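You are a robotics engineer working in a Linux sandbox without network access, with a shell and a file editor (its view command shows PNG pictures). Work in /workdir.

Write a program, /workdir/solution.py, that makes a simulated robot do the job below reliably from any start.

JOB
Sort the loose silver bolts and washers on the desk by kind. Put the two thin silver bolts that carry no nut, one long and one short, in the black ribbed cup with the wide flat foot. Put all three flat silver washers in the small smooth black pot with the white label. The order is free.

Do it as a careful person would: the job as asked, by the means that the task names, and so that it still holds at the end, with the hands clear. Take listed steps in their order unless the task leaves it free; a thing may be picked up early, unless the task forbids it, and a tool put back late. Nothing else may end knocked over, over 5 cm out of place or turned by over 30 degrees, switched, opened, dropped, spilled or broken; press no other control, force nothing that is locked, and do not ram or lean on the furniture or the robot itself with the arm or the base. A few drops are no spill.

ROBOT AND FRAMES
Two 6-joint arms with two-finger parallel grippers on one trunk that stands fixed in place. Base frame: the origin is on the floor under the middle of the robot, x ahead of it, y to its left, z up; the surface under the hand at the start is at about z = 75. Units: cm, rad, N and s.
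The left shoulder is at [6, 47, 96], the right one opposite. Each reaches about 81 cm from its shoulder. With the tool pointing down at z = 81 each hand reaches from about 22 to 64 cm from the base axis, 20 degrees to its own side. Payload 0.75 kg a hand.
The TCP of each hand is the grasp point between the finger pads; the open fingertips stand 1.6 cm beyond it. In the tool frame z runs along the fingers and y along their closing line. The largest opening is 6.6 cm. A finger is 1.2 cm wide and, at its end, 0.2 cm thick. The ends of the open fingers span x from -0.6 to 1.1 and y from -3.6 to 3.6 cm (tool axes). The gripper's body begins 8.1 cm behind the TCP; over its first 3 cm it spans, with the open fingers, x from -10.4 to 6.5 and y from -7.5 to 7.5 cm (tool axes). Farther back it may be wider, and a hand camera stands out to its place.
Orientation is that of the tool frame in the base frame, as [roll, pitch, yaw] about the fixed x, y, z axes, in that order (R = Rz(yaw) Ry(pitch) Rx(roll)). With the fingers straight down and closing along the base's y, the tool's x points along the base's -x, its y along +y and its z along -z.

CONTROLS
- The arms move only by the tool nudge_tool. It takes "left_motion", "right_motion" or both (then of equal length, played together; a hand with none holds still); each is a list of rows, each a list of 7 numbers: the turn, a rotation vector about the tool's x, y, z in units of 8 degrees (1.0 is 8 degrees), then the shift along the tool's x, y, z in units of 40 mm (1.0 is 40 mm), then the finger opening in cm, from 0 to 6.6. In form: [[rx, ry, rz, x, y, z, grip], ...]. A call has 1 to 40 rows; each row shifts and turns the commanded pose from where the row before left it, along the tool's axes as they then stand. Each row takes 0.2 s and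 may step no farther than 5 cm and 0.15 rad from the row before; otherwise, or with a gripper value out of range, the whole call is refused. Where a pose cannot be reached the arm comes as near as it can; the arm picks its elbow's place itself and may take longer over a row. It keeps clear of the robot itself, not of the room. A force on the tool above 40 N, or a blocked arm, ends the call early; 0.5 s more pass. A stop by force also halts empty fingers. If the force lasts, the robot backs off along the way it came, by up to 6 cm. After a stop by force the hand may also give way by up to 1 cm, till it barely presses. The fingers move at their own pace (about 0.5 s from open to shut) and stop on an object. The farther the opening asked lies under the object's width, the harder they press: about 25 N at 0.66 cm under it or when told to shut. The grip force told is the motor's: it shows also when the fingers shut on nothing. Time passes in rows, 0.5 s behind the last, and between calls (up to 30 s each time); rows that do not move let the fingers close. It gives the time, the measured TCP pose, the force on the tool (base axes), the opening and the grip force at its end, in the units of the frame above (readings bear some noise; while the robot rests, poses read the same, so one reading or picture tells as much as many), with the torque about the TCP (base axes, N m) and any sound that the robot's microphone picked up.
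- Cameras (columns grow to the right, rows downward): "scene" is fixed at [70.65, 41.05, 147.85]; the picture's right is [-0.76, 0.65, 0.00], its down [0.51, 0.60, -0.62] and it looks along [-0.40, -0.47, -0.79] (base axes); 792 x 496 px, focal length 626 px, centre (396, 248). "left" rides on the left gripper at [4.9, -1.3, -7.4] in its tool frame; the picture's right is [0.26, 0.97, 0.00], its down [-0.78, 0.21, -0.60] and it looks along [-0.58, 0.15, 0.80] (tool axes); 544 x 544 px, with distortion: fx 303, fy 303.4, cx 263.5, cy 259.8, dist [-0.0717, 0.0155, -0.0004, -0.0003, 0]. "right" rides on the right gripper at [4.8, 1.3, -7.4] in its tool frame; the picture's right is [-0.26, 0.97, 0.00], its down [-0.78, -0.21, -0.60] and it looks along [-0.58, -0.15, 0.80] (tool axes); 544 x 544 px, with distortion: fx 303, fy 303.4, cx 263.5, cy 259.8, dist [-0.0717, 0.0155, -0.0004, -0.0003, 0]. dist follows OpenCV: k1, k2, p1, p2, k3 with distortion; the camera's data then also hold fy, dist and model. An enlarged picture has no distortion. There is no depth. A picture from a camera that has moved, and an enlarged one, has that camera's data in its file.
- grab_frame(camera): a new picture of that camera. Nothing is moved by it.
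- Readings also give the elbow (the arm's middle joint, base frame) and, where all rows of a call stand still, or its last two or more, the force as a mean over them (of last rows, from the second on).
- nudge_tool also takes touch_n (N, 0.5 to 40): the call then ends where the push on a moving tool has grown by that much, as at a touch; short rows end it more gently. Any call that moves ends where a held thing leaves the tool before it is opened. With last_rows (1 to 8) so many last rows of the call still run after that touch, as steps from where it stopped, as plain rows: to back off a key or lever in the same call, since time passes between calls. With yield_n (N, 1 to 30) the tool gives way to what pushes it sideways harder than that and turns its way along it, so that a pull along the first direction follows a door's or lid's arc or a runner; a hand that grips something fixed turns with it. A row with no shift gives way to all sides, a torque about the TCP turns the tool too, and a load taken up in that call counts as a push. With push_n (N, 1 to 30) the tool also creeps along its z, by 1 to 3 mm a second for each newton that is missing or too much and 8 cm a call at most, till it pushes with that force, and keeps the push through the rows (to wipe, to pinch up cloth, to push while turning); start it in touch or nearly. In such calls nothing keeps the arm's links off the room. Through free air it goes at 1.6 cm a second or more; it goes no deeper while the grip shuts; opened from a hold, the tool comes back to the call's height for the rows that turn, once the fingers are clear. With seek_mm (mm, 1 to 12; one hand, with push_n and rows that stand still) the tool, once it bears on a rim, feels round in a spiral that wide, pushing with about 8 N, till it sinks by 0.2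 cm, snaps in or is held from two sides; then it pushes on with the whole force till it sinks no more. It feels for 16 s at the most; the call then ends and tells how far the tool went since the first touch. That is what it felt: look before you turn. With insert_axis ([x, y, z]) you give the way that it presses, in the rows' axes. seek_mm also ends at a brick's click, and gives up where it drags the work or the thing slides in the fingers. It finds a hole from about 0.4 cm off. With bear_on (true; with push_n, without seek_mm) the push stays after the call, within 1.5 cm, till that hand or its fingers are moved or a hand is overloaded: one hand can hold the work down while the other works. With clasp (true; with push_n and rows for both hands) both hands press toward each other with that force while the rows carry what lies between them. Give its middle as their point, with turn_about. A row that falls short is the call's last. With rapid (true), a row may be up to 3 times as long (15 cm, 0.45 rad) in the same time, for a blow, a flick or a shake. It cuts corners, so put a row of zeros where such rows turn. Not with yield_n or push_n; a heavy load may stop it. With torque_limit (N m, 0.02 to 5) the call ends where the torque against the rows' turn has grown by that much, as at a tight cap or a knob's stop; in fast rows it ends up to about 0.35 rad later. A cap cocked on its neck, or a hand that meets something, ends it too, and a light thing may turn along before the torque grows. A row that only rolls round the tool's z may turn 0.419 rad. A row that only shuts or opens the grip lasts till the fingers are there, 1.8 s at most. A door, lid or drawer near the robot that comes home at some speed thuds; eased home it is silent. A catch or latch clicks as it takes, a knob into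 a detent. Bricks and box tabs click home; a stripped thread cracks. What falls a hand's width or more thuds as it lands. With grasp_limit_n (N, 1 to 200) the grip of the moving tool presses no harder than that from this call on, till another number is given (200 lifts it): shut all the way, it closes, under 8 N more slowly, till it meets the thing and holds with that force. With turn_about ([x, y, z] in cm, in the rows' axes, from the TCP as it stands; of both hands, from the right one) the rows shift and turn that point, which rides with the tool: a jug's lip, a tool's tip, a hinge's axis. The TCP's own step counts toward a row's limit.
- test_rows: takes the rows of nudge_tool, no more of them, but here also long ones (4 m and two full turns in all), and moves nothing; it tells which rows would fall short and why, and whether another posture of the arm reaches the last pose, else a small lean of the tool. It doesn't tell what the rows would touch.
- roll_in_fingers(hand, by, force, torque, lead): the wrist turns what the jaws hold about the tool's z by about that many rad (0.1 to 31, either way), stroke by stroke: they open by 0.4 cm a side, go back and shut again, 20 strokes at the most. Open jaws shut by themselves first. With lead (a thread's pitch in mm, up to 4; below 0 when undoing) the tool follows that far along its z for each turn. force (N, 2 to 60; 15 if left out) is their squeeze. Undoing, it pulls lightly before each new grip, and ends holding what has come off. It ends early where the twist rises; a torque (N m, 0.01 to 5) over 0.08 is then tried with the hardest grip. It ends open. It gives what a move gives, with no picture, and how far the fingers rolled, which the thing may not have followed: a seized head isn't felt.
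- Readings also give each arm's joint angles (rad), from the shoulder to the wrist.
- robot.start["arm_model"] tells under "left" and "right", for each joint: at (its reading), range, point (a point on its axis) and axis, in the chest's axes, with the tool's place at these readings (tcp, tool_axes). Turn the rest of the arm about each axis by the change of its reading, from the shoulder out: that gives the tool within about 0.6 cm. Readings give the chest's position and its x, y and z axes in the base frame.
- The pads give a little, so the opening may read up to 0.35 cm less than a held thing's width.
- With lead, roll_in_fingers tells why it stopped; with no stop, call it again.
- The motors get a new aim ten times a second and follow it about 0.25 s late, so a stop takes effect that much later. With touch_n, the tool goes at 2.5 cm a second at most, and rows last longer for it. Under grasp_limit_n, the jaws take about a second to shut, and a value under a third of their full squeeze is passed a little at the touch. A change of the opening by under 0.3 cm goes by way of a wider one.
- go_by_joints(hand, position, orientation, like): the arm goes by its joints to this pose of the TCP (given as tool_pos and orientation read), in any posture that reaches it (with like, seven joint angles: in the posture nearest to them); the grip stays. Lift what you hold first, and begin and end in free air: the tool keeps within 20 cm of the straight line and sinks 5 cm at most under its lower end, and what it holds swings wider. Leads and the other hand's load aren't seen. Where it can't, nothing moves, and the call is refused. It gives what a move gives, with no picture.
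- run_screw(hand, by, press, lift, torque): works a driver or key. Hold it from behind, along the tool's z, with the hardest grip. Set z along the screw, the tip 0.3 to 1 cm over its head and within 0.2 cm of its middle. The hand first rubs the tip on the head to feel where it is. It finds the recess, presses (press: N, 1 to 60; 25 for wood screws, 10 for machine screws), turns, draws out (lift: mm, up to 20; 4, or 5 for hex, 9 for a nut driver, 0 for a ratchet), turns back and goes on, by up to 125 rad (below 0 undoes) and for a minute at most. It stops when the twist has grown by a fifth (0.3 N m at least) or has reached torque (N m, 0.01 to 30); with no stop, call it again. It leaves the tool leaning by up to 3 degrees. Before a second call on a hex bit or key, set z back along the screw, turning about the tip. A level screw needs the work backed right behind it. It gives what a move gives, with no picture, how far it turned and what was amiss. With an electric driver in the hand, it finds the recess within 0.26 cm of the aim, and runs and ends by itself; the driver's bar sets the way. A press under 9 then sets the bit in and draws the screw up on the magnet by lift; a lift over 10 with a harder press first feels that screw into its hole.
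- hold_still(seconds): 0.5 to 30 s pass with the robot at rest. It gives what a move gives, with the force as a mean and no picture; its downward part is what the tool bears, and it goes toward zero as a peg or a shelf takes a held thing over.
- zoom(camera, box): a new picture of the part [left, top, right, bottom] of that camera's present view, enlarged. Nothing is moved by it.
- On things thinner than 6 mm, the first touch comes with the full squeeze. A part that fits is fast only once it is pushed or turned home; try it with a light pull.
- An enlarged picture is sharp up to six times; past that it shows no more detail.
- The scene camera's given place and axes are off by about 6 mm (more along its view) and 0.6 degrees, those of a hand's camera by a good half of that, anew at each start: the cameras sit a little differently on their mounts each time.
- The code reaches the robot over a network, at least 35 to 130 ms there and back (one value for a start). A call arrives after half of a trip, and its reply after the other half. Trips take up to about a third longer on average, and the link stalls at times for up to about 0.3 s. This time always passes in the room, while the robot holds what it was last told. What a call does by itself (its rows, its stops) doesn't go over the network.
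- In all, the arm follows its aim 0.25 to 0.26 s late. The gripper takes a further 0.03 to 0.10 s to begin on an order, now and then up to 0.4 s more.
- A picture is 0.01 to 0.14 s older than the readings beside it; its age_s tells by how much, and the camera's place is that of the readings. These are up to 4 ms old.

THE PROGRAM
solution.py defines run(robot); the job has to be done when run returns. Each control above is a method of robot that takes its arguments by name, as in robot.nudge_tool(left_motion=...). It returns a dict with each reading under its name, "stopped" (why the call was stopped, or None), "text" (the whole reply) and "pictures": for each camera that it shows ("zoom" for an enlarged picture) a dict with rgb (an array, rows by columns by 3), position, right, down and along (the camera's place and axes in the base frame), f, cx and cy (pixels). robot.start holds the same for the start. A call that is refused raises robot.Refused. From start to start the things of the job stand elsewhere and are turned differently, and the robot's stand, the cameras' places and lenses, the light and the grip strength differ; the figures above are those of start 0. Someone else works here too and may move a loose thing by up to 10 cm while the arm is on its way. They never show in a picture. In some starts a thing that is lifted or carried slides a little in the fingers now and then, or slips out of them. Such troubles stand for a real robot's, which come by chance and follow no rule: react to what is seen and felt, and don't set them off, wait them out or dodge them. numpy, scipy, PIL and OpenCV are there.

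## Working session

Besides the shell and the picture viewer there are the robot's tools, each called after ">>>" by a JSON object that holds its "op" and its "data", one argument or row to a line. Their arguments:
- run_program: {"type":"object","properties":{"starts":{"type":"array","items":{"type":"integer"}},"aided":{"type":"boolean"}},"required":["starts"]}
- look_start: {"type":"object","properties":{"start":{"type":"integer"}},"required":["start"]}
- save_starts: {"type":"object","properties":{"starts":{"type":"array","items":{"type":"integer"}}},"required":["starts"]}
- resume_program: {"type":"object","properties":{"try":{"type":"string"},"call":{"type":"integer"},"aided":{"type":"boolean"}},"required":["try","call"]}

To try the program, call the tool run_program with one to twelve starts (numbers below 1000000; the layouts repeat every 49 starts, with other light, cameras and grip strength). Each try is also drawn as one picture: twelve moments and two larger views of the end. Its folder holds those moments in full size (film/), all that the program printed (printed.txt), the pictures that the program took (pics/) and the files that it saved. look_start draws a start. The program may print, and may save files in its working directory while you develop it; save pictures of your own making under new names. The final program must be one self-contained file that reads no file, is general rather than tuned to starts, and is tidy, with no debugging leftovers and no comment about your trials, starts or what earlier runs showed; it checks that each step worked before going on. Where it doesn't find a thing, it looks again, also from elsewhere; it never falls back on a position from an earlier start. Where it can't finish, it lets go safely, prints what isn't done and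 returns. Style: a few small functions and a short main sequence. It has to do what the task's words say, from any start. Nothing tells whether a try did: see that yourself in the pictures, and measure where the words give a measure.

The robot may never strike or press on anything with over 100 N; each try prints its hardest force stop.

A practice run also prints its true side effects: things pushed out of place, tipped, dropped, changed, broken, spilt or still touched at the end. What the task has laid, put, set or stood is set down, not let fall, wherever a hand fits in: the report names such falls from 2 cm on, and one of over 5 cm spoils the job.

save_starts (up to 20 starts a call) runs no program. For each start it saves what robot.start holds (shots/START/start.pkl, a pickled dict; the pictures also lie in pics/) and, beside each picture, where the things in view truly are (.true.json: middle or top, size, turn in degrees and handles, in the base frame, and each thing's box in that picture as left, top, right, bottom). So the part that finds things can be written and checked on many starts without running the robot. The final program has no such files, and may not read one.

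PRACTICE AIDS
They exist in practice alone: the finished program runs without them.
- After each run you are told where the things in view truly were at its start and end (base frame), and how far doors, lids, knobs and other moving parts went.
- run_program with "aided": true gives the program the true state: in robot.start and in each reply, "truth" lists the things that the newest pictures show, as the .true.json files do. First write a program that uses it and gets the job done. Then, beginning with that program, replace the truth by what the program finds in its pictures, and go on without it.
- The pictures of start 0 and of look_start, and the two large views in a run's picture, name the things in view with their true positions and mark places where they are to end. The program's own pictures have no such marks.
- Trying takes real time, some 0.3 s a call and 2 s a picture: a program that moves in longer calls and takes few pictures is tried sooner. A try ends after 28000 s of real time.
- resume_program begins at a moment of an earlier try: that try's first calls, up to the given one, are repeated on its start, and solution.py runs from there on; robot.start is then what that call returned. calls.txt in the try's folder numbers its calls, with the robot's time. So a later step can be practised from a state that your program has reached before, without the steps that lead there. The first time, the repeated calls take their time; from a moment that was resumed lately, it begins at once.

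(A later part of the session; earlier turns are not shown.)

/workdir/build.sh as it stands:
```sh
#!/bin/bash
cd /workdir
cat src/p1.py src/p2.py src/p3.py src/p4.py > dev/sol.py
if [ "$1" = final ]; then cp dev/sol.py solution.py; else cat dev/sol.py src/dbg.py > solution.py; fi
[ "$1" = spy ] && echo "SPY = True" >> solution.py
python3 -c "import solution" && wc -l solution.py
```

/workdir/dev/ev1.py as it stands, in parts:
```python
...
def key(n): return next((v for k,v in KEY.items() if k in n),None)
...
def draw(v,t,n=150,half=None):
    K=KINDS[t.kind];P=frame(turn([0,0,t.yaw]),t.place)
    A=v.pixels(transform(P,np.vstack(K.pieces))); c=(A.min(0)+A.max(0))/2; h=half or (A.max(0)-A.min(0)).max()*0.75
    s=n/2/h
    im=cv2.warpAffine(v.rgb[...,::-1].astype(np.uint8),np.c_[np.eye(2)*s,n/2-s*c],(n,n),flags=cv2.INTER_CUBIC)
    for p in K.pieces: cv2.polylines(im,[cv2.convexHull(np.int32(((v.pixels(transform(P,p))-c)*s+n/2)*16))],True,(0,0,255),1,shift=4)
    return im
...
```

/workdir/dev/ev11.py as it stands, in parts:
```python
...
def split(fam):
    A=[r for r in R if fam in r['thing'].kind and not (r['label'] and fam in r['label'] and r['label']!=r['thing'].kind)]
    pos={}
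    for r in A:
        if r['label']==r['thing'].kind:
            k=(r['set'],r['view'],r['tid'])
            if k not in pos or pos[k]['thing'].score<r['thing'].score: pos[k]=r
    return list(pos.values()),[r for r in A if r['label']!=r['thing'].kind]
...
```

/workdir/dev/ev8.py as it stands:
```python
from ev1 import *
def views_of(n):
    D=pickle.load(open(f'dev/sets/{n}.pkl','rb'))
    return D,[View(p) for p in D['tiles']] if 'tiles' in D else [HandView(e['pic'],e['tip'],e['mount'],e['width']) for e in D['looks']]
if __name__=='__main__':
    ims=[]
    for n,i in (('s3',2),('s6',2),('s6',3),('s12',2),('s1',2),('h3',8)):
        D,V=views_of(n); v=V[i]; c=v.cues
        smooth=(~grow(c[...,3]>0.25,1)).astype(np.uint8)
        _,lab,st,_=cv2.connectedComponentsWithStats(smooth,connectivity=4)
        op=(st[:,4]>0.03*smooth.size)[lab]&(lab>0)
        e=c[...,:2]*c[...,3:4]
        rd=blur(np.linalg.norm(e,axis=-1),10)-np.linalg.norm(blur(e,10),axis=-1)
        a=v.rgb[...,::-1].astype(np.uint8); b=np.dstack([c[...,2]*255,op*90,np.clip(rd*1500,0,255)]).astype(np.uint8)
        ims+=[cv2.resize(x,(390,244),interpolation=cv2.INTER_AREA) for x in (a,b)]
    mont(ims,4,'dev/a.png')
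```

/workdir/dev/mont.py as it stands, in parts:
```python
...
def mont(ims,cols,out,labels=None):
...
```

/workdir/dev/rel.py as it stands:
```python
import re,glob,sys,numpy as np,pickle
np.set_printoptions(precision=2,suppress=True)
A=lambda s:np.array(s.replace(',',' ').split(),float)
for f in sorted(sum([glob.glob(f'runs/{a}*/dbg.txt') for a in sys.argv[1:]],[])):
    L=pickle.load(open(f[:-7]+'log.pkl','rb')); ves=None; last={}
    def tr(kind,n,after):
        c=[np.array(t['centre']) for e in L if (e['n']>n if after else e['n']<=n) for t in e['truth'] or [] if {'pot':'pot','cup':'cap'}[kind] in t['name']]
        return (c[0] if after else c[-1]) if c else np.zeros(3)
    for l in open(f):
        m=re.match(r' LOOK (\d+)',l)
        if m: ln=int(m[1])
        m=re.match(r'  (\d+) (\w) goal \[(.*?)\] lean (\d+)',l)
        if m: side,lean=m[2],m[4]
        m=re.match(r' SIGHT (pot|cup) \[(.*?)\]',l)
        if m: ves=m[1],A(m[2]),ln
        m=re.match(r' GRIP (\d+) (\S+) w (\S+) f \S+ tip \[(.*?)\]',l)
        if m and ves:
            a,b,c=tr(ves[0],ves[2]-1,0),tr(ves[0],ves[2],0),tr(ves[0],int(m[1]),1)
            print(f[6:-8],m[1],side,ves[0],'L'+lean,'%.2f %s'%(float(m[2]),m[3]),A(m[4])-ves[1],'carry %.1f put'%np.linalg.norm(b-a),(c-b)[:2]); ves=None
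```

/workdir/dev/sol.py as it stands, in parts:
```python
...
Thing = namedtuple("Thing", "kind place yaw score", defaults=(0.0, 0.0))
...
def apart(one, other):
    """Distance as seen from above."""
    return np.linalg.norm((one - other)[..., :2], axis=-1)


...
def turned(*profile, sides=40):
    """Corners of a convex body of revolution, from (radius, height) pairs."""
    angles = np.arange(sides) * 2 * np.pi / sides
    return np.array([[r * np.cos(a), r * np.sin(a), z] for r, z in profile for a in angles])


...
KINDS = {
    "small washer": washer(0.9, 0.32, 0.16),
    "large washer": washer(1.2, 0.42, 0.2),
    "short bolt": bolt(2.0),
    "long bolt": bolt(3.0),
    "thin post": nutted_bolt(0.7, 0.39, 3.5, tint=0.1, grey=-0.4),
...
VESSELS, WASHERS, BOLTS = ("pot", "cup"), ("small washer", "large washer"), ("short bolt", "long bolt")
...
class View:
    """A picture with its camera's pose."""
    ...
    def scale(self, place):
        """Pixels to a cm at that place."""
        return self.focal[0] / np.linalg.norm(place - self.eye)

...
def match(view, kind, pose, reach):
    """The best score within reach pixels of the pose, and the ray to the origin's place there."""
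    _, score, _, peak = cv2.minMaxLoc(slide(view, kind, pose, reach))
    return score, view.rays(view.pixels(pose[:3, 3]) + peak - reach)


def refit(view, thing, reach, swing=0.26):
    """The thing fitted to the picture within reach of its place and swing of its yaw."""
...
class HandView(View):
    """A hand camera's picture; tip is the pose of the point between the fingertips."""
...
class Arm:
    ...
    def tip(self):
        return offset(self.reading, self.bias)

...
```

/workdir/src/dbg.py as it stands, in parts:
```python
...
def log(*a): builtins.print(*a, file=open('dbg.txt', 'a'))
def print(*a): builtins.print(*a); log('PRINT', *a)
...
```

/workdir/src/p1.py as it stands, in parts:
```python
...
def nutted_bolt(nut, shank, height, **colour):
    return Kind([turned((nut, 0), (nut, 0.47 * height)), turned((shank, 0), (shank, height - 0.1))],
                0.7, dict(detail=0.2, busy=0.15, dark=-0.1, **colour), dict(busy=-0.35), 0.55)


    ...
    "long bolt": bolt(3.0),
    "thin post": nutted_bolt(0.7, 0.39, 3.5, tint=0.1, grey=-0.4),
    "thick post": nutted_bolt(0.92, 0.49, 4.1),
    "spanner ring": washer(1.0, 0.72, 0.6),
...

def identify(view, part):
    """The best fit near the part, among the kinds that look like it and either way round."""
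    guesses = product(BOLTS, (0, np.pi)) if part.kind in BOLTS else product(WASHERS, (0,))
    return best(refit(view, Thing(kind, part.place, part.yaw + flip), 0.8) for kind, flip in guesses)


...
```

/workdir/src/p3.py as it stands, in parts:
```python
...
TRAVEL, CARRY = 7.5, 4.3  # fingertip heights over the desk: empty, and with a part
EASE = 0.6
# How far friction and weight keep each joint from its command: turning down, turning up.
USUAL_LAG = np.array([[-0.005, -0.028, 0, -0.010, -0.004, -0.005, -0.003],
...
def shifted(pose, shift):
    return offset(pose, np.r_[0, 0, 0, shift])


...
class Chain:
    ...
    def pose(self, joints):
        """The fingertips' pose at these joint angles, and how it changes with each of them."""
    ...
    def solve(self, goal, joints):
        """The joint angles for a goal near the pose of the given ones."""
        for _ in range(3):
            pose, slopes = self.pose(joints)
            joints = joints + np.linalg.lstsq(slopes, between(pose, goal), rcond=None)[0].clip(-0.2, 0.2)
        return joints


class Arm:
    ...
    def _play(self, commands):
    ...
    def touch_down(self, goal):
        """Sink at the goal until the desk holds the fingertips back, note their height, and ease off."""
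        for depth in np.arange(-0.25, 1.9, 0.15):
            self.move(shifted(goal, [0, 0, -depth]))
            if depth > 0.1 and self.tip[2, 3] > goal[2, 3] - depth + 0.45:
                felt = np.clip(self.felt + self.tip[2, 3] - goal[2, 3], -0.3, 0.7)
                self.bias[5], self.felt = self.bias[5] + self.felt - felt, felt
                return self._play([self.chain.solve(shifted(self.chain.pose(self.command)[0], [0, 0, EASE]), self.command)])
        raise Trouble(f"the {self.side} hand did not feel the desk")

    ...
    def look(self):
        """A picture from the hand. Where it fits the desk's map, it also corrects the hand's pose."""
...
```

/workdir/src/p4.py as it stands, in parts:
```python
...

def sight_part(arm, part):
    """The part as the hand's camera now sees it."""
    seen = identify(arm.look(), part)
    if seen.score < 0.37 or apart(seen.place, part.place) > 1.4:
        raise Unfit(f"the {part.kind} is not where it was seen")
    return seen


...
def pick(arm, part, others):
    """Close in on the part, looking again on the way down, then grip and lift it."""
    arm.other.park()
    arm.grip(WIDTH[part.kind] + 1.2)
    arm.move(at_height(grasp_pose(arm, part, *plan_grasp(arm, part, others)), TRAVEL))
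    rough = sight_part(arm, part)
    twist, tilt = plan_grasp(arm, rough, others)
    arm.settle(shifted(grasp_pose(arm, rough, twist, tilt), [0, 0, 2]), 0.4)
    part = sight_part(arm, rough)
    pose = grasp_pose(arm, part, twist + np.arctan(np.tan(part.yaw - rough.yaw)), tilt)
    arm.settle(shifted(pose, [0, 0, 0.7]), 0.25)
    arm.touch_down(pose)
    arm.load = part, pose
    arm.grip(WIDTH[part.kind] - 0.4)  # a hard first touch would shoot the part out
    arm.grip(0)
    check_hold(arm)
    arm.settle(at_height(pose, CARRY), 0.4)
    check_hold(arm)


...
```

>>> {"op": "run_program", "data": {
  "starts": [0,7,4],
  "aided": true
}}

```text
start 0: the program ran to its end; ended at 1177 s after 735 calls; force stops 0; side effects: none; picture: runs/019_start0/film.png
truly, at the start (base frame, cm): long six-millimetre bolt middle [48.3, 20.4, 75.4], turned -21.0 degrees; ribbed end cap middle [55.7, 18.9, 76.2], turned 1.0 degrees; short six-millimetre bolt middle [45.1, 8.9, 75.4], turned -104.0 degrees; eight-millimetre washer middle [45.1, 1.3, 75.1], turned 113.0 degrees; small black pot middle [54.8, -7.6, 76.7], turned -94.0 degrees; six-millimetre washer middle [44.4, -4.2, 75.1], turned 124.0 degrees; six-millimetre washer middle [48.1, -22.2, 75.1], turned 108.0 degrees; vented controller lid middle [60.9, 32.8, 78.4], turned -61.0 degrees; black controller box middle [61.6, 33.1, 76.6], turned -69.0 degrees; yellow bolt middle [56.5, -24.0, 76.8], turned -78.0 degrees; yellow nut middle [56.5, -24.0, 76.4], turned -78.0 degrees; big silver bolt middle [60.0, -30.0, 77.1], turned -78.0 degrees; big silver nut middle [60.0, -30.0, 76.5], turned -78.0 degrees; medium spanner middle [68.0, -17.0, 75.4], turned -28.0 degrees
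truly, at the end (base frame, cm): long six-millimetre bolt middle [48.6, 20.4, 75.4], turned -16.0 degrees; ribbed end cap middle [62.0, 23.4, 76.2], turned 4.0 degrees; eight-millimetre washer middle [45.6, 1.2, 75.1], turned 126.0 degrees; small black pot middle [54.8, -7.6, 76.7], turned -94.0 degrees; six-millimetre washer middle [44.1, -4.3, 75.1], turned 123.0 degrees; six-millimetre washer middle [47.8, -22.4, 75.1], turned 108.0 degrees; vented controller lid middle [60.9, 32.8, 78.4], turned -61.0 degrees; black controller box middle [61.6, 33.1, 76.6], turned -69.0 degrees; medium spanner middle [68.0, -17.0, 75.4], turned -28.0 degrees

start 7: the program ran to its end; ended at 1235 s after 725 calls; force stops 0; side effects: none; picture: runs/019_start7/film.png
truly, at the start (base frame, cm): long six-millimetre bolt middle [36.2, 17.8, 75.4], turned 55.0 degrees; ribbed end cap middle [49.0, 1.3, 76.2], turned 48.0 degrees; short six-millimetre bolt middle [32.9, 12.2, 75.4], turned 26.0 degrees; eight-millimetre washer middle [24.9, 1.2, 75.1], turned 160.0 degrees; small black pot middle [47.6, -17.1, 76.7], turned -25.0 degrees; six-millimetre washer middle [28.1, -19.0, 75.1], turned -113.0 degrees; six-millimetre washer middle [42.3, -24.2, 75.1], turned 128.0 degrees; yellow bolt middle [51.5, -29.0, 76.8], turned -78.0 degrees; yellow nut middle [51.5, -29.0, 76.4], turned -78.0 degrees; big silver bolt middle [55.0, -35.0, 77.1], turned -78.0 degrees; big silver nut middle [55.0, -35.0, 76.5], turned -78.0 degrees; vented controller lid middle [55.9, 27.8, 78.4], turned -61.0 degrees; black controller box middle [56.6, 28.1, 76.6], turned -69.0 degrees; medium spanner middle [63.0, -22.0, 75.4], turned -28.0 degrees
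truly, at the end (base frame, cm): long six-millimetre bolt middle [35.4, 18.2, 75.4], turned 62.0 degrees; ribbed end cap middle [49.0, 1.3, 76.2], turned 48.0 degrees; short six-millimetre bolt middle [32.6, 12.8, 75.4], turned 20.0 degrees; eight-millimetre washer middle [25.6, 1.5, 75.1], turned -146.0 degrees; small black pot middle [49.8, -11.8, 76.7], turned -24.0 degrees; six-millimetre washer middle [28.6, -19.7, 75.1], turned -107.0 degrees; six-millimetre washer middle [41.9, -24.4, 75.1], turned 136.0 degrees; vented controller lid middle [55.9, 27.8, 78.4], turned -61.0 degrees; black controller box middle [56.6, 28.1, 76.6], turned -69.0 degrees; short five-millimetre bolt middle [50.2, 49.2, 75.3], turned -50.0 degrees

start 4: the program ran to its end; ended at 1182 s after 729 calls; force stops 0; side effects: none; picture: runs/019_start4/film.png
truly, at the start (base frame, cm): long six-millimetre bolt middle [35.2, 27.3, 75.4], turned -157.0 degrees; ribbed end cap middle [57.1, 14.8, 76.2], turned -20.0 degrees; short six-millimetre bolt middle [27.6, 10.1, 75.4], turned 133.0 degrees; eight-millimetre washer middle [32.8, 4.1, 75.1], turned 57.0 degrees; small black pot middle [48.2, -17.6, 76.7], turned 153.0 degrees; six-millimetre washer middle [27.0, -11.8, 75.1], turned -15.0 degrees; six-millimetre washer middle [34.3, -19.3, 75.1], turned -154.0 degrees; vented controller lid middle [55.9, 32.8, 78.4], turned -61.0 degrees; black controller box middle [56.6, 33.1, 76.6], turned -69.0 degrees; yellow bolt middle [51.5, -24.0, 76.8], turned -78.0 degrees; yellow nut middle [51.5, -24.0, 76.4], turned -78.0 degrees; big silver bolt middle [55.0, -30.0, 77.1], turned -78.0 degrees; big silver nut middle [55.0, -30.0, 76.5], turned -78.0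 degrees; medium spanner middle [63.0, -17.0, 75.4], turned -28.0 degrees
truly, at the end (base frame, cm): long six-millimetre bolt middle [35.6, 28.2, 75.4], turned -161.0 degrees; ribbed end cap middle [57.1, 14.8, 76.2], turned -20.0 degrees; short six-millimetre bolt middle [28.1, 10.7, 75.4], turned 135.0 degrees; eight-millimetre washer middle [33.4, 4.0, 75.1], turned 47.0 degrees; small black pot middle [48.2, -17.6, 76.7], turned 153.0 degrees; six-millimetre washer middle [27.4, -12.4, 75.1], turned -15.0 degrees; six-millimetre washer middle [34.7, -20.4, 75.1], turned 137.0 degrees; controller power button middle [52.8, 36.0, 76.8], slid to -0.0 (shut 0.0, open 0.2); vented controller lid middle [55.9, 32.8, 78.4], turned -61.0 degrees; black controller box middle [56.6, 33.1, 76.6], turned -69.0 degrees; short five-millimetre bolt middle [50.2, 54.2, 75.3], turned -50.0 degrees; medium eight-millimetre bolt middle [50.8, 62.3, 75.5], turned -80.0 degrees; black controller box cord middle [66.7, 57.8, 76.4]; six-millimetre nut middle [71.0, 53.5, 75.2], turned -73.0 degrees
truly, parts that move: controller power button slides from 0 (shut) to 2 (open) mm: -0 at the start, -0 to -0 on the way, -0 at the end
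```

```bash
cd /workdir; for f in runs/019*/res.txt; do sed -E 's/(.)[a-z]* (.)[a-z]* /\1\2 /; s/ ok//' $f | tr '\n' ';'; echo; done
```

```text
lw L16 E0.6 w2.27;lw L15 E1.1 w2.27;lw L16 E0.6 w2.24;lw L16 E1.1 w2.24;lw L17 E0.6 w2.24;lw L16 E1.1 w2.24;sw L4 E0.6 w1.67;sw L3 E1.1 w1.67;sw L3 E0.6 w1.67;sw L4 E1.1 w0.00 the small washer is not in the fingers;sw L3 E0.6 w1.67;sw L3 E1.1 w1.67;sw L0 E0.6 w1.67;sw L0 E1.1 w1.67;sw L0 E0.6 w1.67;sw L0 E1.1 w1.67;sw L0 E0.6 w1.67;sw L0 E1.1 w1.67;sb L1 E0.6 w1.78 the short bolt is not where it was seen;sb L0 E0.6 w1.05;sb L0 E1.1 w1.05;sb L0 E0.6 w0.51;sb L0 E1.1 w1.05;sb L0 E0.6 w0.51;sb L0 E1.1 w1.05;sb L0 E0.6 w0.51;lb L0 E1.1 w0.51;lb L0 E0.6 w0.51;lb L0 E1.1 w0.51;lb L0 E0.6 w0.51;lb L0 E1.1 w0.51;
sw L0 E0.6 w1.68;sw L0 E1.1 w1.68;sw L0 E0.6 w1.69;sw L0 E1.1 w1.68;sw L0 E0.6 w1.69;sw L0 E1.1 w1.69;sw L0 E0.6 w1.68;sw L0 E1.1 w1.68;sw L0 E0.6 w1.68;sw L0 E1.1 w1.68;sw L1 E0.6 w0.00 ng left the tool; the commanded pose is now the measured one;sw L0 E1.1 w1.69;lw L5 E0.6 w2.25;lw L6 E1.1 w2.25;lw L7 E0.6 w2.25;lw L7 E1.1 w0.64 ng left the tool; the commanded pose is now the measured one;lw L6 E0.6 w2.25;lw L6 E1.1 w2.25;sb L0 E0.6 w0.50;sb L0 E1.1 w0.50;sb L0 E0.6 w0.50;sb L0 E1.1 w0.50;sb L0 E0.6 w0.50;sb L0 E1.1 w0.49;lb L0 E0.6 w0.50;lb L0 E1.1 w0.50;lb L0 E0.6 w0.50;lb L0 E1.1 w0.50;lb L0 E0.6 w0.50;lb L0 E1.1 w0.50;
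sw L0 E0.6 w1.68;sw L0 E1.1 w1.69;sw L0 E0.6 w1.69;sw L0 E1.1 w1.69;sw L0 E0.6 w1.68;sw L0 E1.1 w1.69;sw L0 E0.6 w1.72;sw L0 E1.1 w1.68;sw L0 E0.6 w1.69;sw L0 E1.1 w1.69;sw L0 E0.6 w1.68;sw L0 E1.1 w1.68;lw L0 E0.6 w2.27;lw L0 E1.1 w2.27;lw L0 E0.6 w2.27;lw L0 E1.1 w2.27;lw L0 E0.6 w2.27;lw L0 E1.1 w2.27;tl arm stopped in row 4 (left hand): the held thing left the tool; the commanded pose is now the measured one;lb L0 E0.6 w0.49;sb L0 E1.1 w0.49;lb L0 E0.6 w0.49;lb L0 E1.1 w0.49;lb L0 E0.6 w0.49;lb L0 E1.1 w0.49;sb L0 E0.6 w0.49;sb L0 E1.1 w0.48;sb L0 E0.6 w0.49;sb L0 E1.1 w0.49;sb L0 E0.6 w0.49;sb L0 E1.1 w0.49;
```

```bash
cd /workdir && cat > dev/sg.py <<'E'
from ev8 import *
import re
ims=[];lab=[]
for run in sum([sorted(glob.glob(f'runs/{a}*')) for a in sys.argv[3:]],[]):
    L={e['n']:e for e in pickle.load(open(run+'/log.pkl','rb')) if e.get('tag')=='look'}
    for l in open(run+'/dbg.txt'):
        if l.startswith(' LOOK'): n=int(l.split()[1])
        m=re.match(r' SIGHT (.*?) \[(.*?)\] (-?\d+) (\S+)',l)
        if m and sys.argv[1] in m[1]:
            e=L[n]; t=Thing(m[1],np.array(m[2].split(),float),np.radians(int(m[3])),float(m[4]))
            v=View(e['pic'],e['tip']@e['mount']); ims.append(draw(v,t,130,2.3*v.scale(t.place))); lab.append('%d %.2f'%(n%1000,t.score))
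N=int(sys.argv[2]); mont(ims[:N],10,'dev/a.png',lab[:N])
E
python3 dev/sg.py bolt 20 019_start0; grep -B3 "not where" runs/019_start0/dbg.txt; grep SIGHT.*short runs/019_start0/dbg.txt | head -3; head -12 runs/019_start0/dbg.txt | grep -c x; grep -A9 SURVEY runs/019_start0/dbg.txt | grep bolt
```

```text
 SIGHT short bolt [44.13  8.22 75.  ] -102 0.55 moved [-0.15 -0.29  0.  ]
 SIGHT short bolt [44.35  8.79 75.  ] 71 0.53 moved [0.23 0.57 0.  ]
 SIGHT short bolt [44.11  8.49 75.  ] 263 0.64 moved [-0.24 -0.3   0.  ]
0
   short bolt [ 58.19 -33.19  75.  ] 99 0.64 
   short bolt [44.27  8.51 75.  ] -102 0.63 
   short bolt [47.12 20.26 75.  ] -25 0.60
```

View /workdir/dev/a.png

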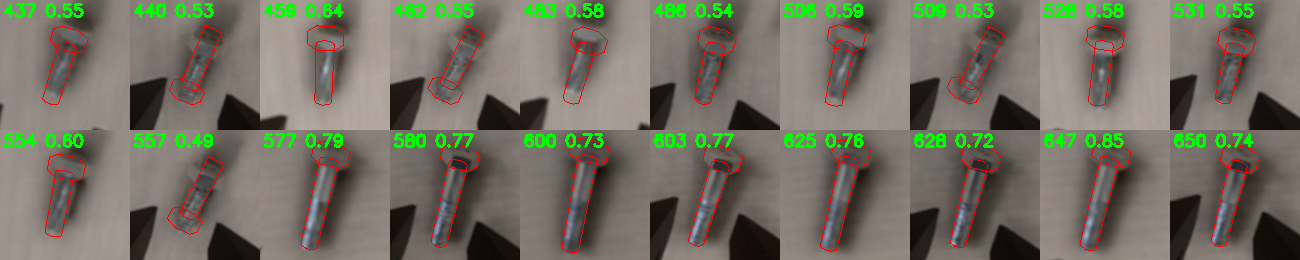

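```bash
cd /workdir && grep -A11 SURVEY runs/019_start0/dbg.txt | grep "post\|ring"; cat > dev/ev16.py <<'E'
from ev8 import *
import re
VAR=[(0.8,dict(detail=0.2,busy=0.15,tint=-0.3,dark=-0.25),dict(grey=-0.4,detail=-0.2,busy=-0.15)),
(0.8,dict(busy=0.35,tint=-0.3,dark=-0.25),dict(grey=-0.4,detail=-0.2,busy=-0.15)),
(1,{},{}),
(0.8,dict(grey=0.2),dict(grey=-0.2)),
(0.8,dict(busy=0.2),{}),
(0.8,dict(busy=0.15,grey=0.15),dict(busy=-0.1,grey=-0.2)),
(0.8,dict(busy=0.15,grey=0.15,detail=0.1,tint=-0.1),dict(detail=-0.3,grey=-0.3)),
]
def work(run):
    L={e['n']:e for e in pickle.load(open(run+'/log.pkl','rb')) if e.get('tag')=='look'}; out=[]; cnt=Counter()
    for l in open(run+'/dbg.txt'):
        if l.startswith(' LOOK'): n=int(l.split()[1])
        m=re.match(r' SIGHT (.*? bolt) \[(.*?)\] (-?\d+) (\S+)',l)
        if m:
            e=L[n]; p=np.array(m[2].split(),float)
            T=[t for t in e['truth'] if key(t['name']) in BOLTS and apart(np.array(t['centre']),p)<3]
            if not T: continue
            T=T[0]; cnt[T['name']]+=1
            if cnt[T['name']]>6: continue
            v=HandView(e['pic'],e['tip'],e['mount'],e['width']); t=Thing(key(T['name']),p,np.radians(T['yaw'])); row=[]
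            for var in VAR:
                for k in BOLTS: KINDS[k]=KINDS[k]._replace(outline=var[0],inside=var[1],around=var[2])
                f=[refit(v,t._replace(kind=k,yaw=t.yaw+fl),1.0) for k in sorted(BOLTS,key=lambda k:k!=t.kind) for fl in (0,np.pi)]
                row.append([f[0].score,f[0].score-max(f[1].score,f[3].score),f[0].score-f[2].score])
            out.append((v.tip[2,3]-75,row))
    return out
if __name__=='__main__':
    from multiprocessing import Pool
    cv2.setNumThreads(1)
    R=sum(Pool(2).map(work,sum([glob.glob(f'runs/{a}*') for a in sys.argv[1:]],[]),1),[])
    for nm,sel in (('high',lambda h:h>4),('low',lambda h:h<4)):
        A=np.array([r for h,r in R if sel(h)]); print(nm,len(A))
        for i in range(len(VAR)): print(i,'score',np.percentile(A[:,i,0],[0,10,50]),'flips',(A[:,i,1]<0).sum(),np.percentile(A[:,i,1],[0,10,50]),'size',(A[:,i,2]<0).sum())
E
OMP_NUM_THREADS=1 timeout 570 python3 dev/ev16.py 011 018 019
```

```text
   thin post [ 55.48 -24.64  75.  ] 0 0.75 
high 52
0 score [0.5  0.56 0.63] flips 0 [0.01 0.03 0.09] size 0
1 score [0.5  0.56 0.64] flips 0 [0.01 0.03 0.09] size 0
2 score [0.39 0.47 0.54] flips 6 [-0.04 -0.    0.08] size 0
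3 score [0.39 0.43 0.49] flips 1 [-0.02  0.02  0.06] size 0
4 score [0.46 0.54 0.6 ] flips 2 [-0.02  0.02  0.08] size 1
5 score [0.48 0.52 0.59] flips 1 [-0.01  0.03  0.08] size 0
6 score [0.54 0.56 0.63] flips 0 [0.   0.04 0.08] size 1
low 52
0 score [0.49 0.53 0.61] flips 6 [-0.06 -0.01  0.08] size 4
1 score [0.51 0.54 0.62] flips 6 [-0.05  0.    0.09] size 3
2 score [0.4  0.44 0.54] flips 7 [-0.05 -0.02  0.09] size 5
3 score [0.37 0.42 0.49] flips 11 [-0.04 -0.02  0.06] size 3
4 score [0.48 0.52 0.6 ] flips 7 [-0.03 -0.    0.08] size 2
5 score [0.48 0.5  0.59] flips 7 [-0.03 -0.01  0.07] size 3
6 score [0.51 0.56 0.65] flips 6 [-0.05 -0.01  0.08] size 4
```

```bash
cd /workdir && cat > dev/t.py <<'E'
from ev12 import *
F=pickle.load(open('dev/feat.pkl','rb')); u={}
for r in F:
    if r['ok'] and r['thing'].kind=='thick post' and r['thing'].score>0.64 and r['tint']<0.4 and r['label'] not in PARTS: u[r['set']]=r
V=[(views_of(r['set'])[1][r['view']],r['thing']) for r in u.values()]; res=[]
def post(nut,shank,h1,h): return KINDS['thick post']._replace(pieces=[turned((nut,0),(nut,h1)),turned((shank,0),(shank,h))])
for p in product((0.84,0.88,0.92),(0.45,0.49),(1.6,1.75,1.93),(3.9,4.0,4.1)):
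    KINDS['x']=post(*p); s=[refit(v,t._replace(kind='x'),0.5).score for v,t in V]; res.append((round(np.mean(s),3),p,np.sort(s)[:6]))
for r in sorted(res,key=lambda r:-r[0])[:3]+[r for r in res if r[1]==(0.92,0.49,1.93,4.0)]: print(r)
d={}
for r in F:
    if r['ok']: d.setdefault((r['set'],r['seed']),{})[r['thing'].kind]=r
g=[(x[k]['thing'].score-x['thick post']['thing'].score+0.05) for x in d.values() for k in PARTS if k in x and x[k]['label']==k and x[k]['thing'].score>0.45 and 'thick post' in x]
print(np.sort(g)[:10])
E
OMP_NUM_THREADS=1 python3 dev/t.py
```

```text
(np.float64(0.688), (0.92, 0.49, 1.93, 4.1), array([0.62, 0.62, 0.64, 0.65, 0.65, 0.66]))
(np.float64(0.673), (0.92, 0.49, 1.75, 4.1), array([0.62, 0.62, 0.63, 0.65, 0.65, 0.65]))
(np.float64(0.666), (0.88, 0.49, 1.93, 4.1), array([0.58, 0.59, 0.6 , 0.62, 0.64, 0.64]))
(np.float64(0.663), (0.92, 0.49, 1.93, 4.0), array([0.6 , 0.61, 0.62, 0.63, 0.63, 0.64]))
[0.09 0.11 0.11 0.12 0.14 0.16 0.18 0.18 0.2  0.21]
```

```bash
cd /workdir && sed -i 's/product((0.84,0.88,0.92),(0.45,0.49),(1.6,1.75,1.93),(3.9,4.0,4.1))/product((0.92,0.95,0.98),(0.47,0.5),(1.8,1.93,2.05),(4.1,4.2,4.3))/' dev/t.py && OMP_NUM_THREADS=1 python3 dev/t.py
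```

```text
(np.float64(0.72), (0.95, 0.5, 2.05, 4.3), array([0.64, 0.65, 0.66, 0.67, 0.68, 0.68]))
(np.float64(0.717), (0.92, 0.5, 2.05, 4.3), array([0.65, 0.65, 0.66, 0.67, 0.68, 0.68]))
(np.float64(0.717), (0.98, 0.5, 2.05, 4.3), array([0.62, 0.63, 0.67, 0.68, 0.68, 0.68]))
[0.09 0.11 0.11 0.12 0.14 0.16 0.18 0.18 0.2  0.21]
```

```bash
cd /workdir && python3 - <<'E'
s=open('src/p1.py').read()
s=s.replace("(shank, height - 0.1))","(shank, height))").replace("nutted_bolt(0.92, 0.49, 4.1)","nutted_bolt(0.94, 0.5, 4.3, grey=0.05)").replace("nutted_bolt(0.7, 0.39, 3.5,","nutted_bolt(0.72, 0.4, 3.5,")
open('src/p1.py','w').write(s)
s=open('src/p3.py').read()
s=s.replace("EASE = 0.6\n","").replace('''                return self._play([self.chain.solve(shifted(self.chain.pose(self.command)[0], [0, 0, EASE]), self.command)])
''','''                eased = shifted(self.chain.pose(self.command)[0], [0, 0, 0.6])
                return self._play([self.chain.solve(eased, self.command)])
''')
open('src/p3.py','w').write(s)
s=open('src/p4.py').read()
s=s.replace('''def sight_part(arm, part):
    """The part as the hand's camera now sees it."""
    seen = identify(arm.look(), part)''','''def sight_part(arm, part, fit):
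    """The part as the hand's camera now sees it."""
    seen = fit(arm.look(), part, 0.8)''')
s=s.replace("rough = sight_part(arm, part)","rough = sight_part(arm, part, identify)").replace("sight_part(arm, rough)","sight_part(arm, rough, refit)").replace("twist + np.arctan(np.tan(part.yaw - rough.yaw))","twist + part.yaw - rough.yaw")
open('src/p4.py','w').write(s)
s=open('src/p1.py').read()
s=s.replace("def identify(view, part):","def identify(view, part, reach):").replace("part.yaw + flip), 0.8)","part.yaw + flip), reach)")
open('src/p1.py','w').write(s)
E
./build.sh
```

```text
1050 solution.py
```

>>> {"op": "run_program", "data": {
  "starts": [2,10,13,14,15,158],
  "aided": true
}}

```text
start 2: the program ran to its end; ended at 468 s after 231 calls; force stops 0; side effects: none; picture: runs/020_start2/film.png
truly, at the start (base frame, cm): long six-millimetre bolt middle [41.8, 11.2, 75.4], turned 10.0 degrees; ribbed end cap middle [49.1, 4.2, 76.2], turned 176.0 degrees; short six-millimetre bolt middle [22.5, 7.6, 75.4], turned -128.0 degrees; eight-millimetre washer middle [21.6, 2.5, 75.1], turned -142.0 degrees; small black pot middle [42.9, -19.1, 76.7], turned 109.0 degrees; six-millimetre washer middle [32.2, -1.0, 75.1], turned -102.0 degrees; six-millimetre washer middle [36.5, -11.8, 75.1], turned -96.0 degrees; vented controller lid middle [50.9, 27.8, 78.4], turned -61.0 degrees; black controller box middle [51.6, 28.1, 76.6], turned -69.0 degrees; yellow bolt middle [46.5, -29.0, 76.8], turned -78.0 degrees; yellow nut middle [46.5, -29.0, 76.4], turned -78.0 degrees; big silver bolt middle [50.0, -35.0, 77.1], turned -78.0 degrees; big silver nut middle [50.0, -35.0, 76.5], turned -78.0 degrees; short five-millimetre bolt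 middle [45.2, 49.2, 75.3], turned -50.0 degrees; medium spanner middle [58.0, -22.0, 75.4], turned -28.0 degrees
truly, at the end (base frame, cm): long six-millimetre bolt middle [49.6, 4.1, 75.8], turned -54.0 degrees; ribbed end cap middle [49.1, 4.2, 76.2], turned 176.0 degrees; short six-millimetre bolt middle [49.0, 3.7, 75.8], turned -46.0 degrees; eight-millimetre washer middle [42.7, -19.2, 75.8], turned -53.0 degrees; small black pot middle [42.8, -19.1, 76.7], turned 109.0 degrees; yellow bolt middle [46.5, -29.0, 76.8], turned -78.0 degrees; yellow nut middle [46.5, -29.0, 76.4], turned -78.0 degrees; vented controller lid middle [50.9, 27.8, 78.4], turned -61.0 degrees
Looking again: the right arm stopped in row 17 (right hand): the held thing left the tool; the commanded pose is now the measured one

start 10: the program ran to its end; ended at 401 s after 199 calls; force stops 0; side effects: none; picture: runs/020_start10/film.png
truly, at the start (base frame, cm): long six-millimetre bolt middle [39.1, 13.0, 75.4], turned -1.0 degrees; ribbed end cap middle [48.8, 3.7, 76.2], turned 170.0 degrees; short six-millimetre bolt middle [25.1, 11.6, 75.4], turned 44.0 degrees; eight-millimetre washer middle [35.7, 5.1, 75.1], turned -94.0 degrees; small black pot middle [59.5, 4.8, 76.7], turned 11.0 degrees; six-millimetre washer middle [25.6, -1.8, 75.1], turned -109.0 degrees; six-millimetre washer middle [37.4, -11.5, 75.1], turned -98.0 degrees; yellow bolt middle [51.5, -19.0, 76.8], turned -78.0 degrees; yellow nut middle [51.5, -19.0, 76.4], turned -78.0 degrees; vented controller lid middle [55.9, 37.8, 78.4], turned -61.0 degrees; black controller box middle [56.6, 38.1, 76.6], turned -69.0 degrees; big silver bolt middle [55.0, -25.0, 77.1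], turned -78.0 degrees; big silver nut middle [55.0, -25.0, 76.5], turned -78.0 degrees
truly, at the end (base frame, cm): long six-millimetre bolt middle [47.7, 3.3, 75.8], turned -56.0 degrees; ribbed end cap middle [48.8, 3.7, 76.2], turned 170.0 degrees; short six-millimetre bolt middle [49.6, 4.4, 75.8], turned -162.0 degrees; eight-millimetre washer middle [59.9, 4.2, 75.5], turned -143.0 degrees; small black pot middle [59.4, 4.8, 76.7], turned 12.0 degrees; six-millimetre washer middle [60.0, 4.3, 75.7], turned -146.0 degrees; six-millimetre washer middle [59.8, 4.4, 75.8], turned -144.0 degrees; yellow bolt middle [51.5, -19.0, 76.8], turned -78.0 degrees; yellow nut middle [51.5, -19.0, 76.4], turned -78.0 degrees
truly, parts that move: touch pad slides from 0 (shut) to 1 (open) mm: -0 at the start, -0 to -0 on the way, -0 at the end

start 13: the program ran to its end; ended at 327 s after 169 calls; force stops 0; side effects: none; picture: runs/020_start13/film.png
truly, at the start (base frame, cm): long six-millimetre bolt middle [36.9, 15.2, 75.4], turned -94.0 degrees; ribbed end cap middle [48.2, 16.9, 76.2], turned 10.0 degrees; short six-millimetre bolt middle [30.1, 1.5, 75.4], turned 116.0 degrees; eight-millimetre washer middle [31.3, -10.1, 75.1], turned -132.0 degrees; small black pot middle [50.6, -9.9, 76.7], turned 124.0 degrees; six-millimetre washer middle [28.5, -12.1, 75.1], turned 104.0 degrees; six-millimetre washer middle [38.3, -25.4, 75.1], turned 175.0 degrees; yellow bolt middle [51.5, -29.0, 76.8], turned -78.0 degrees; yellow nut middle [51.5, -29.0, 76.4], turned -78.0 degrees; vented controller lid middle [55.9, 27.8, 78.4], turned -61.0 degrees; black controller box middle [56.6, 28.1, 76.6], turned -69.0 degrees; medium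 spanner middle [63.0, -22.0, 75.4], turned -28.0 degrees
truly, at the end (base frame, cm): long six-millimetre bolt middle [48.8, 16.6, 75.8], turned -37.0 degrees; ribbed end cap middle [48.2, 16.9, 76.2], turned 10.0 degrees; short six-millimetre bolt middle [48.4, 16.0, 75.8], turned 136.0 degrees; eight-millimetre washer middle [50.8, -9.7, 75.7], turned -97.0 degrees; small black pot middle [50.6, -9.9, 76.7], turned 124.0 degrees; six-millimetre washer middle [50.7, -9.9, 75.8], turned 144.0 degrees

start 14: the program ran to its end; ended at 467 s after 242 calls; force stops 0; side effects: none; picture: runs/020_start14/film.png
truly, at the start (base frame, cm): long six-millimetre bolt middle [48.7, 18.6, 75.4], turned -160.0 degrees; ribbed end cap middle [56.0, -6.9, 76.2], turned 8.0 degrees; short six-millimetre bolt middle [40.3, 4.5, 75.4], turned 154.0 degrees; eight-millimetre washer middle [32.3, 0.2, 75.1], turned 56.0 degrees; small black pot middle [54.4, -15.8, 76.7], turned -160.0 degrees; six-millimetre washer middle [40.4, -5.8, 75.1], turned -100.0 degrees; six-millimetre washer middle [48.1, -20.6, 75.1], turned -82.0 degrees; vented controller lid middle [60.9, 27.8, 78.4], turned -61.0 degrees; yellow bolt middle [56.5, -29.0, 76.8], turned -78.0 degrees; yellow nut middle [56.5, -29.0, 76.4], turned -78.0 degrees; black controller box middle [61.6, 28.1, 76.6], turned -69.0 degrees; big silver bolt middle [60.0, -35.0, 77.1], turned -78.0 degrees; big silver nut middle [60.0, -35.0, 76.5], turned -78.0 degrees
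truly, at the end (base frame, cm): long six-millimetre bolt middle [56.7, -7.0, 75.8], turned -155.0 degrees; ribbed end cap middle [56.0, -6.9, 76.2], turned 8.0 degrees; short six-millimetre bolt middle [55.7, -5.7, 75.8], turned -123.0 degrees; eight-millimetre washer middle [54.4, -15.7, 75.7], turned 80.0 degrees; small black pot middle [54.4, -15.8, 76.7], turned -160.0 degrees; six-millimetre washer middle [54.3, -15.7, 75.8], turned -73.0 degrees

start 15: the program ran to its end; ended at 346 s after 179 calls; force stops 0; side effects: none; picture: runs/020_start15/film.png
truly, at the start (base frame, cm): long six-millimetre bolt middle [42.7, 25.8, 75.4], turned 87.0 degrees; ribbed end cap middle [48.7, 12.3, 76.2], turned 106.0 degrees; short six-millimetre bolt middle [28.4, 14.5, 75.4], turned 13.0 degrees; eight-millimetre washer middle [27.0, 0.4, 75.1], turned -151.0 degrees; small black pot middle [52.8, -3.7, 76.7], turned -51.0 degrees; six-millimetre washer middle [34.7, -12.6, 75.1], turned 92.0 degrees; six-millimetre washer middle [44.0, -16.7, 75.1], turned 88.0 degrees; vented controller lid middle [55.9, 27.8, 78.4], turned -61.0 degrees; black controller box middle [56.6, 28.1, 76.6], turned -69.0 degrees; yellow bolt middle [51.5, -29.0, 76.8], turned -78.0 degrees; yellow nut middle [51.5, -29.0, 76.4], turned -78.0 degrees; medium spanner middle [63.0, -22.0, 75.4], turned -28.0 degrees; big silver bolt middle [55.0, -35.0, 77.1], turned -78.0 degrees; big silver nut middle [55.0, -35.0, 76.5], turned -78.0 degrees; short five-millimetre bolt middle [50.2, 49.1, 75.3], turned -50.0 degrees; medium eight-millimetre bolt middle [50.8, 57.2, 75.5], turned -80.0 degrees
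truly, at the end (base frame, cm): long six-millimetre bolt middle [49.3, 12.5, 75.8], turned 138.0 degrees; ribbed end cap middle [48.7, 12.3, 76.2], turned 106.0 degrees; short six-millimetre bolt middle [48.2, 12.4, 75.8], turned -38.0 degrees; eight-millimetre washer middle [53.1, -3.4, 75.8], turned -109.0 degrees; small black pot middle [52.7, -3.8, 76.7], turned -51.0 degrees
truly, parts that move: controller power button slides from 0 (shut) to 2 (open) mm: -0 at the start, -0 to -0 on the way, -0 at the end

start 158: the program ran to its end; ended at 449 s after 222 calls; force stops 0; side effects: none; picture: runs/020_start158/film.png
truly, at the start (base frame, cm): long six-millimetre bolt middle [45.3, 16.4, 75.4], turned 111.0 degrees; ribbed end cap middle [53.0, 1.8, 76.2], turned -131.0 degrees; short six-millimetre bolt middle [40.2, 4.2, 75.4], turned 97.0 degrees; eight-millimetre washer middle [35.5, -2.0, 75.1], turned -4.0 degrees; small black pot middle [58.3, -14.2, 76.7], turned -90.0 degrees; six-millimetre washer middle [29.5, -10.4, 75.1], turned -154.0 degrees; six-millimetre washer middle [43.5, -25.1, 75.1], turned -179.0 degrees; vented controller lid middle [55.9, 22.8, 78.4], turned -61.0 degrees; black controller box middle [56.6, 23.1, 76.6], turned -69.0 degrees; yellow bolt middle [51.5, -34.0, 76.8], turned -78.0 degrees; yellow nut middle [51.5, -34.0, 76.4], turned -78.0 degrees; big silver bolt middle [55.0, -40.0, 77.1], turned -78.0 degrees; big silver nut middle [55.0, -40.0, 76.5], turned -78.0 degrees; medium spanner middle [63.0, -27.0, 75.4], turned -28.0 degrees; short five-millimetre bolt middle [50.2, 44.1, 75.3], turned -50.0 degrees
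truly, at the end (base frame, cm): long six-millimetre bolt middle [51.8, 1.0, 75.8], turned 124.0 degrees; ribbed end cap middle [53.0, 1.8, 76.2], turned -131.0 degrees; short six-millimetre bolt middle [53.1, 1.9, 75.8], turned -161.0 degrees; eight-millimetre washer middle [58.6, -13.9, 75.8], turned 17.0 degrees; small black pot middle [58.1, -14.1, 76.7], turned -88.0 degrees; six-millimetre washer middle [58.7, -13.6, 75.6], turned -134.0 degrees; six-millimetre washer middle [58.4, -13.8, 75.5], turned -145.0 degrees; big silver bolt middle [55.0, -40.0, 77.1], turned -78.0 degrees; big silver nut middle [55.0, -40.0, 76.5], turned -78.0 degrees; yellow bolt middle [51.5, -34.0, 76.8], turned -78.0 degrees; yellow nut middle [51.5, -34.0, 76.4], turned -78.0 degrees; soldering iron middle [64.4, -61.5, 79.3], turned -90.0 degrees; green circuit board middle [63.0, -50.0, 76.0], turned -82.0 degrees; soldering iron cord middle [58.1, -70.1, 75.7]; soldering iron rest middle [65.0, -61.5, 77.8], turned -90.0 degrees
truly, parts that move: touch pad slides from 0 (shut) to 1 (open) mm: -0 at the start, -0 to -0 on the way, -0 at the end; controller power button slides from 0 (shut) to 2 (open) mm: -0 at the start, -0 to -0 on the way, -0 at the end
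Looking again: the right arm stopped in row 6 (right hand): the held thing left the tool; the commanded pose is now the measured one
```

```bash
cd /workdir; cat > dev/sum.py <<'E'
import re,glob,sys,numpy as np,pickle
for f in sorted(sum([glob.glob(f'runs/{a}*/dbg.txt') for a in sys.argv[1:]],[])):
    L=pickle.load(open(f[:-7]+'log.pkl','rb')); s=open(f).read()
    inpot=0
    for e in L:
        T=e['truth'] or []; P=[t for t in T if 'pot' in t['name']]
        if P: inpot=max(inpot,sum('washer' in t['name'] and np.hypot(*np.subtract(t['centre'],P[0]['centre'])[:2])<2.6 for t in T))
    q=sorted(float(x) for x in re.findall(r'LOOK.* q (\S+)',s))
    mn=lambda k:min([float(x) for x in re.findall(r'SIGHT \w* ?(?:%s) \[.*?\] \S+ (\S+)'%k,s)] or [9])
    last=re.findall(r'^   (\w+ (?:bolt|washer) .*)',s[s.rindex('SURVEY'):],re.M)
    first=re.findall(r'^   \w+ (?:bolt|washer) .* (\S+) ?$',s[s.index('SURVEY'):s.index('LOOK')],re.M)
    print(f[5:-8],'washers at pot',inpot,'q',q[:3],'sight w/b/v',mn('washer'),mn('bolt'),mn('pot|cup'),'mountfail',s.count('MOUNT False'),'surveys',s.count('SURVEY'),'first',*first[3:],'left',last)
E
python3 dev/sum.py 018 020; python3 dev/rel.py 020 | sed -E 's/ +/ /g' | grep -v "carry 0.[012] put \[ *-*0.[012]* -*0.[012]* *\]"
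```

```text
018_start12 washers at pot 3 q [0.73, 0.73, 0.73] sight w/b/v 0.52 0.5 0.53 mountfail 0 surveys 2 first 0.69 0.50 left []
018_start3 washers at pot 3 q [0.7, 0.74, 0.77] sight w/b/v 0.59 0.53 0.5 mountfail 0 surveys 4 first 0.67 0.63 left []
018_start5 washers at pot 3 q [0.78, 0.81, 0.82] sight w/b/v 0.65 0.65 0.57 mountfail 0 surveys 2 first 0.77 0.76 left []
018_start57 washers at pot 3 q [0.67, 0.76, 0.76] sight w/b/v 0.63 0.61 0.67 mountfail 0 surveys 2 first 0.69 0.64 left []
018_start7 washers at pot 3 q [0.59, 0.6, 0.61] sight w/b/v 0.43 0.54 0.56 mountfail 0 surveys 3 first 0.77 0.71 left []
018_start8 washers at pot 3 q [0.7, 0.73, 0.76] sight w/b/v 0.62 0.52 0.63 mountfail 0 surveys 3 first 0.81 0.60 left []
020_start10 washers at pot 3 q [0.76, 0.78, 0.8] sight w/b/v 0.7 0.54 0.6 mountfail 0 surveys 2 first 0.78 0.76 left []
020_start13 washers at pot 3 q [0.72, 0.72, 0.73] sight w/b/v 0.59 0.55 0.48 mountfail 0 surveys 2 first 0.84 0.61 left []
020_start14 washers at pot 3 q [0.67, 0.74, 0.74] sight w/b/v 0.82 0.65 0.49 mountfail 0 surveys 2 first 0.71 0.59 left []
020_start15 washers at pot 3 q [0.69, 0.71, 0.72] sight w/b/v 0.51 0.62 0.54 mountfail 0 surveys 2 first 0.75 0.72 left []
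020_start158 washers at pot 3 q [0.75, 0.8, 0.8] sight w/b/v 0.78 0.63 0.56 mountfail 0 surveys 3 first 0.78 0.75 left []
020_start2 washers at pot 3 q [0.65, 0.73, 0.74] sight w/b/v 0.68 0.5 0.6 mountfail 0 surveys 3 first 0.59 0.56 left []
```

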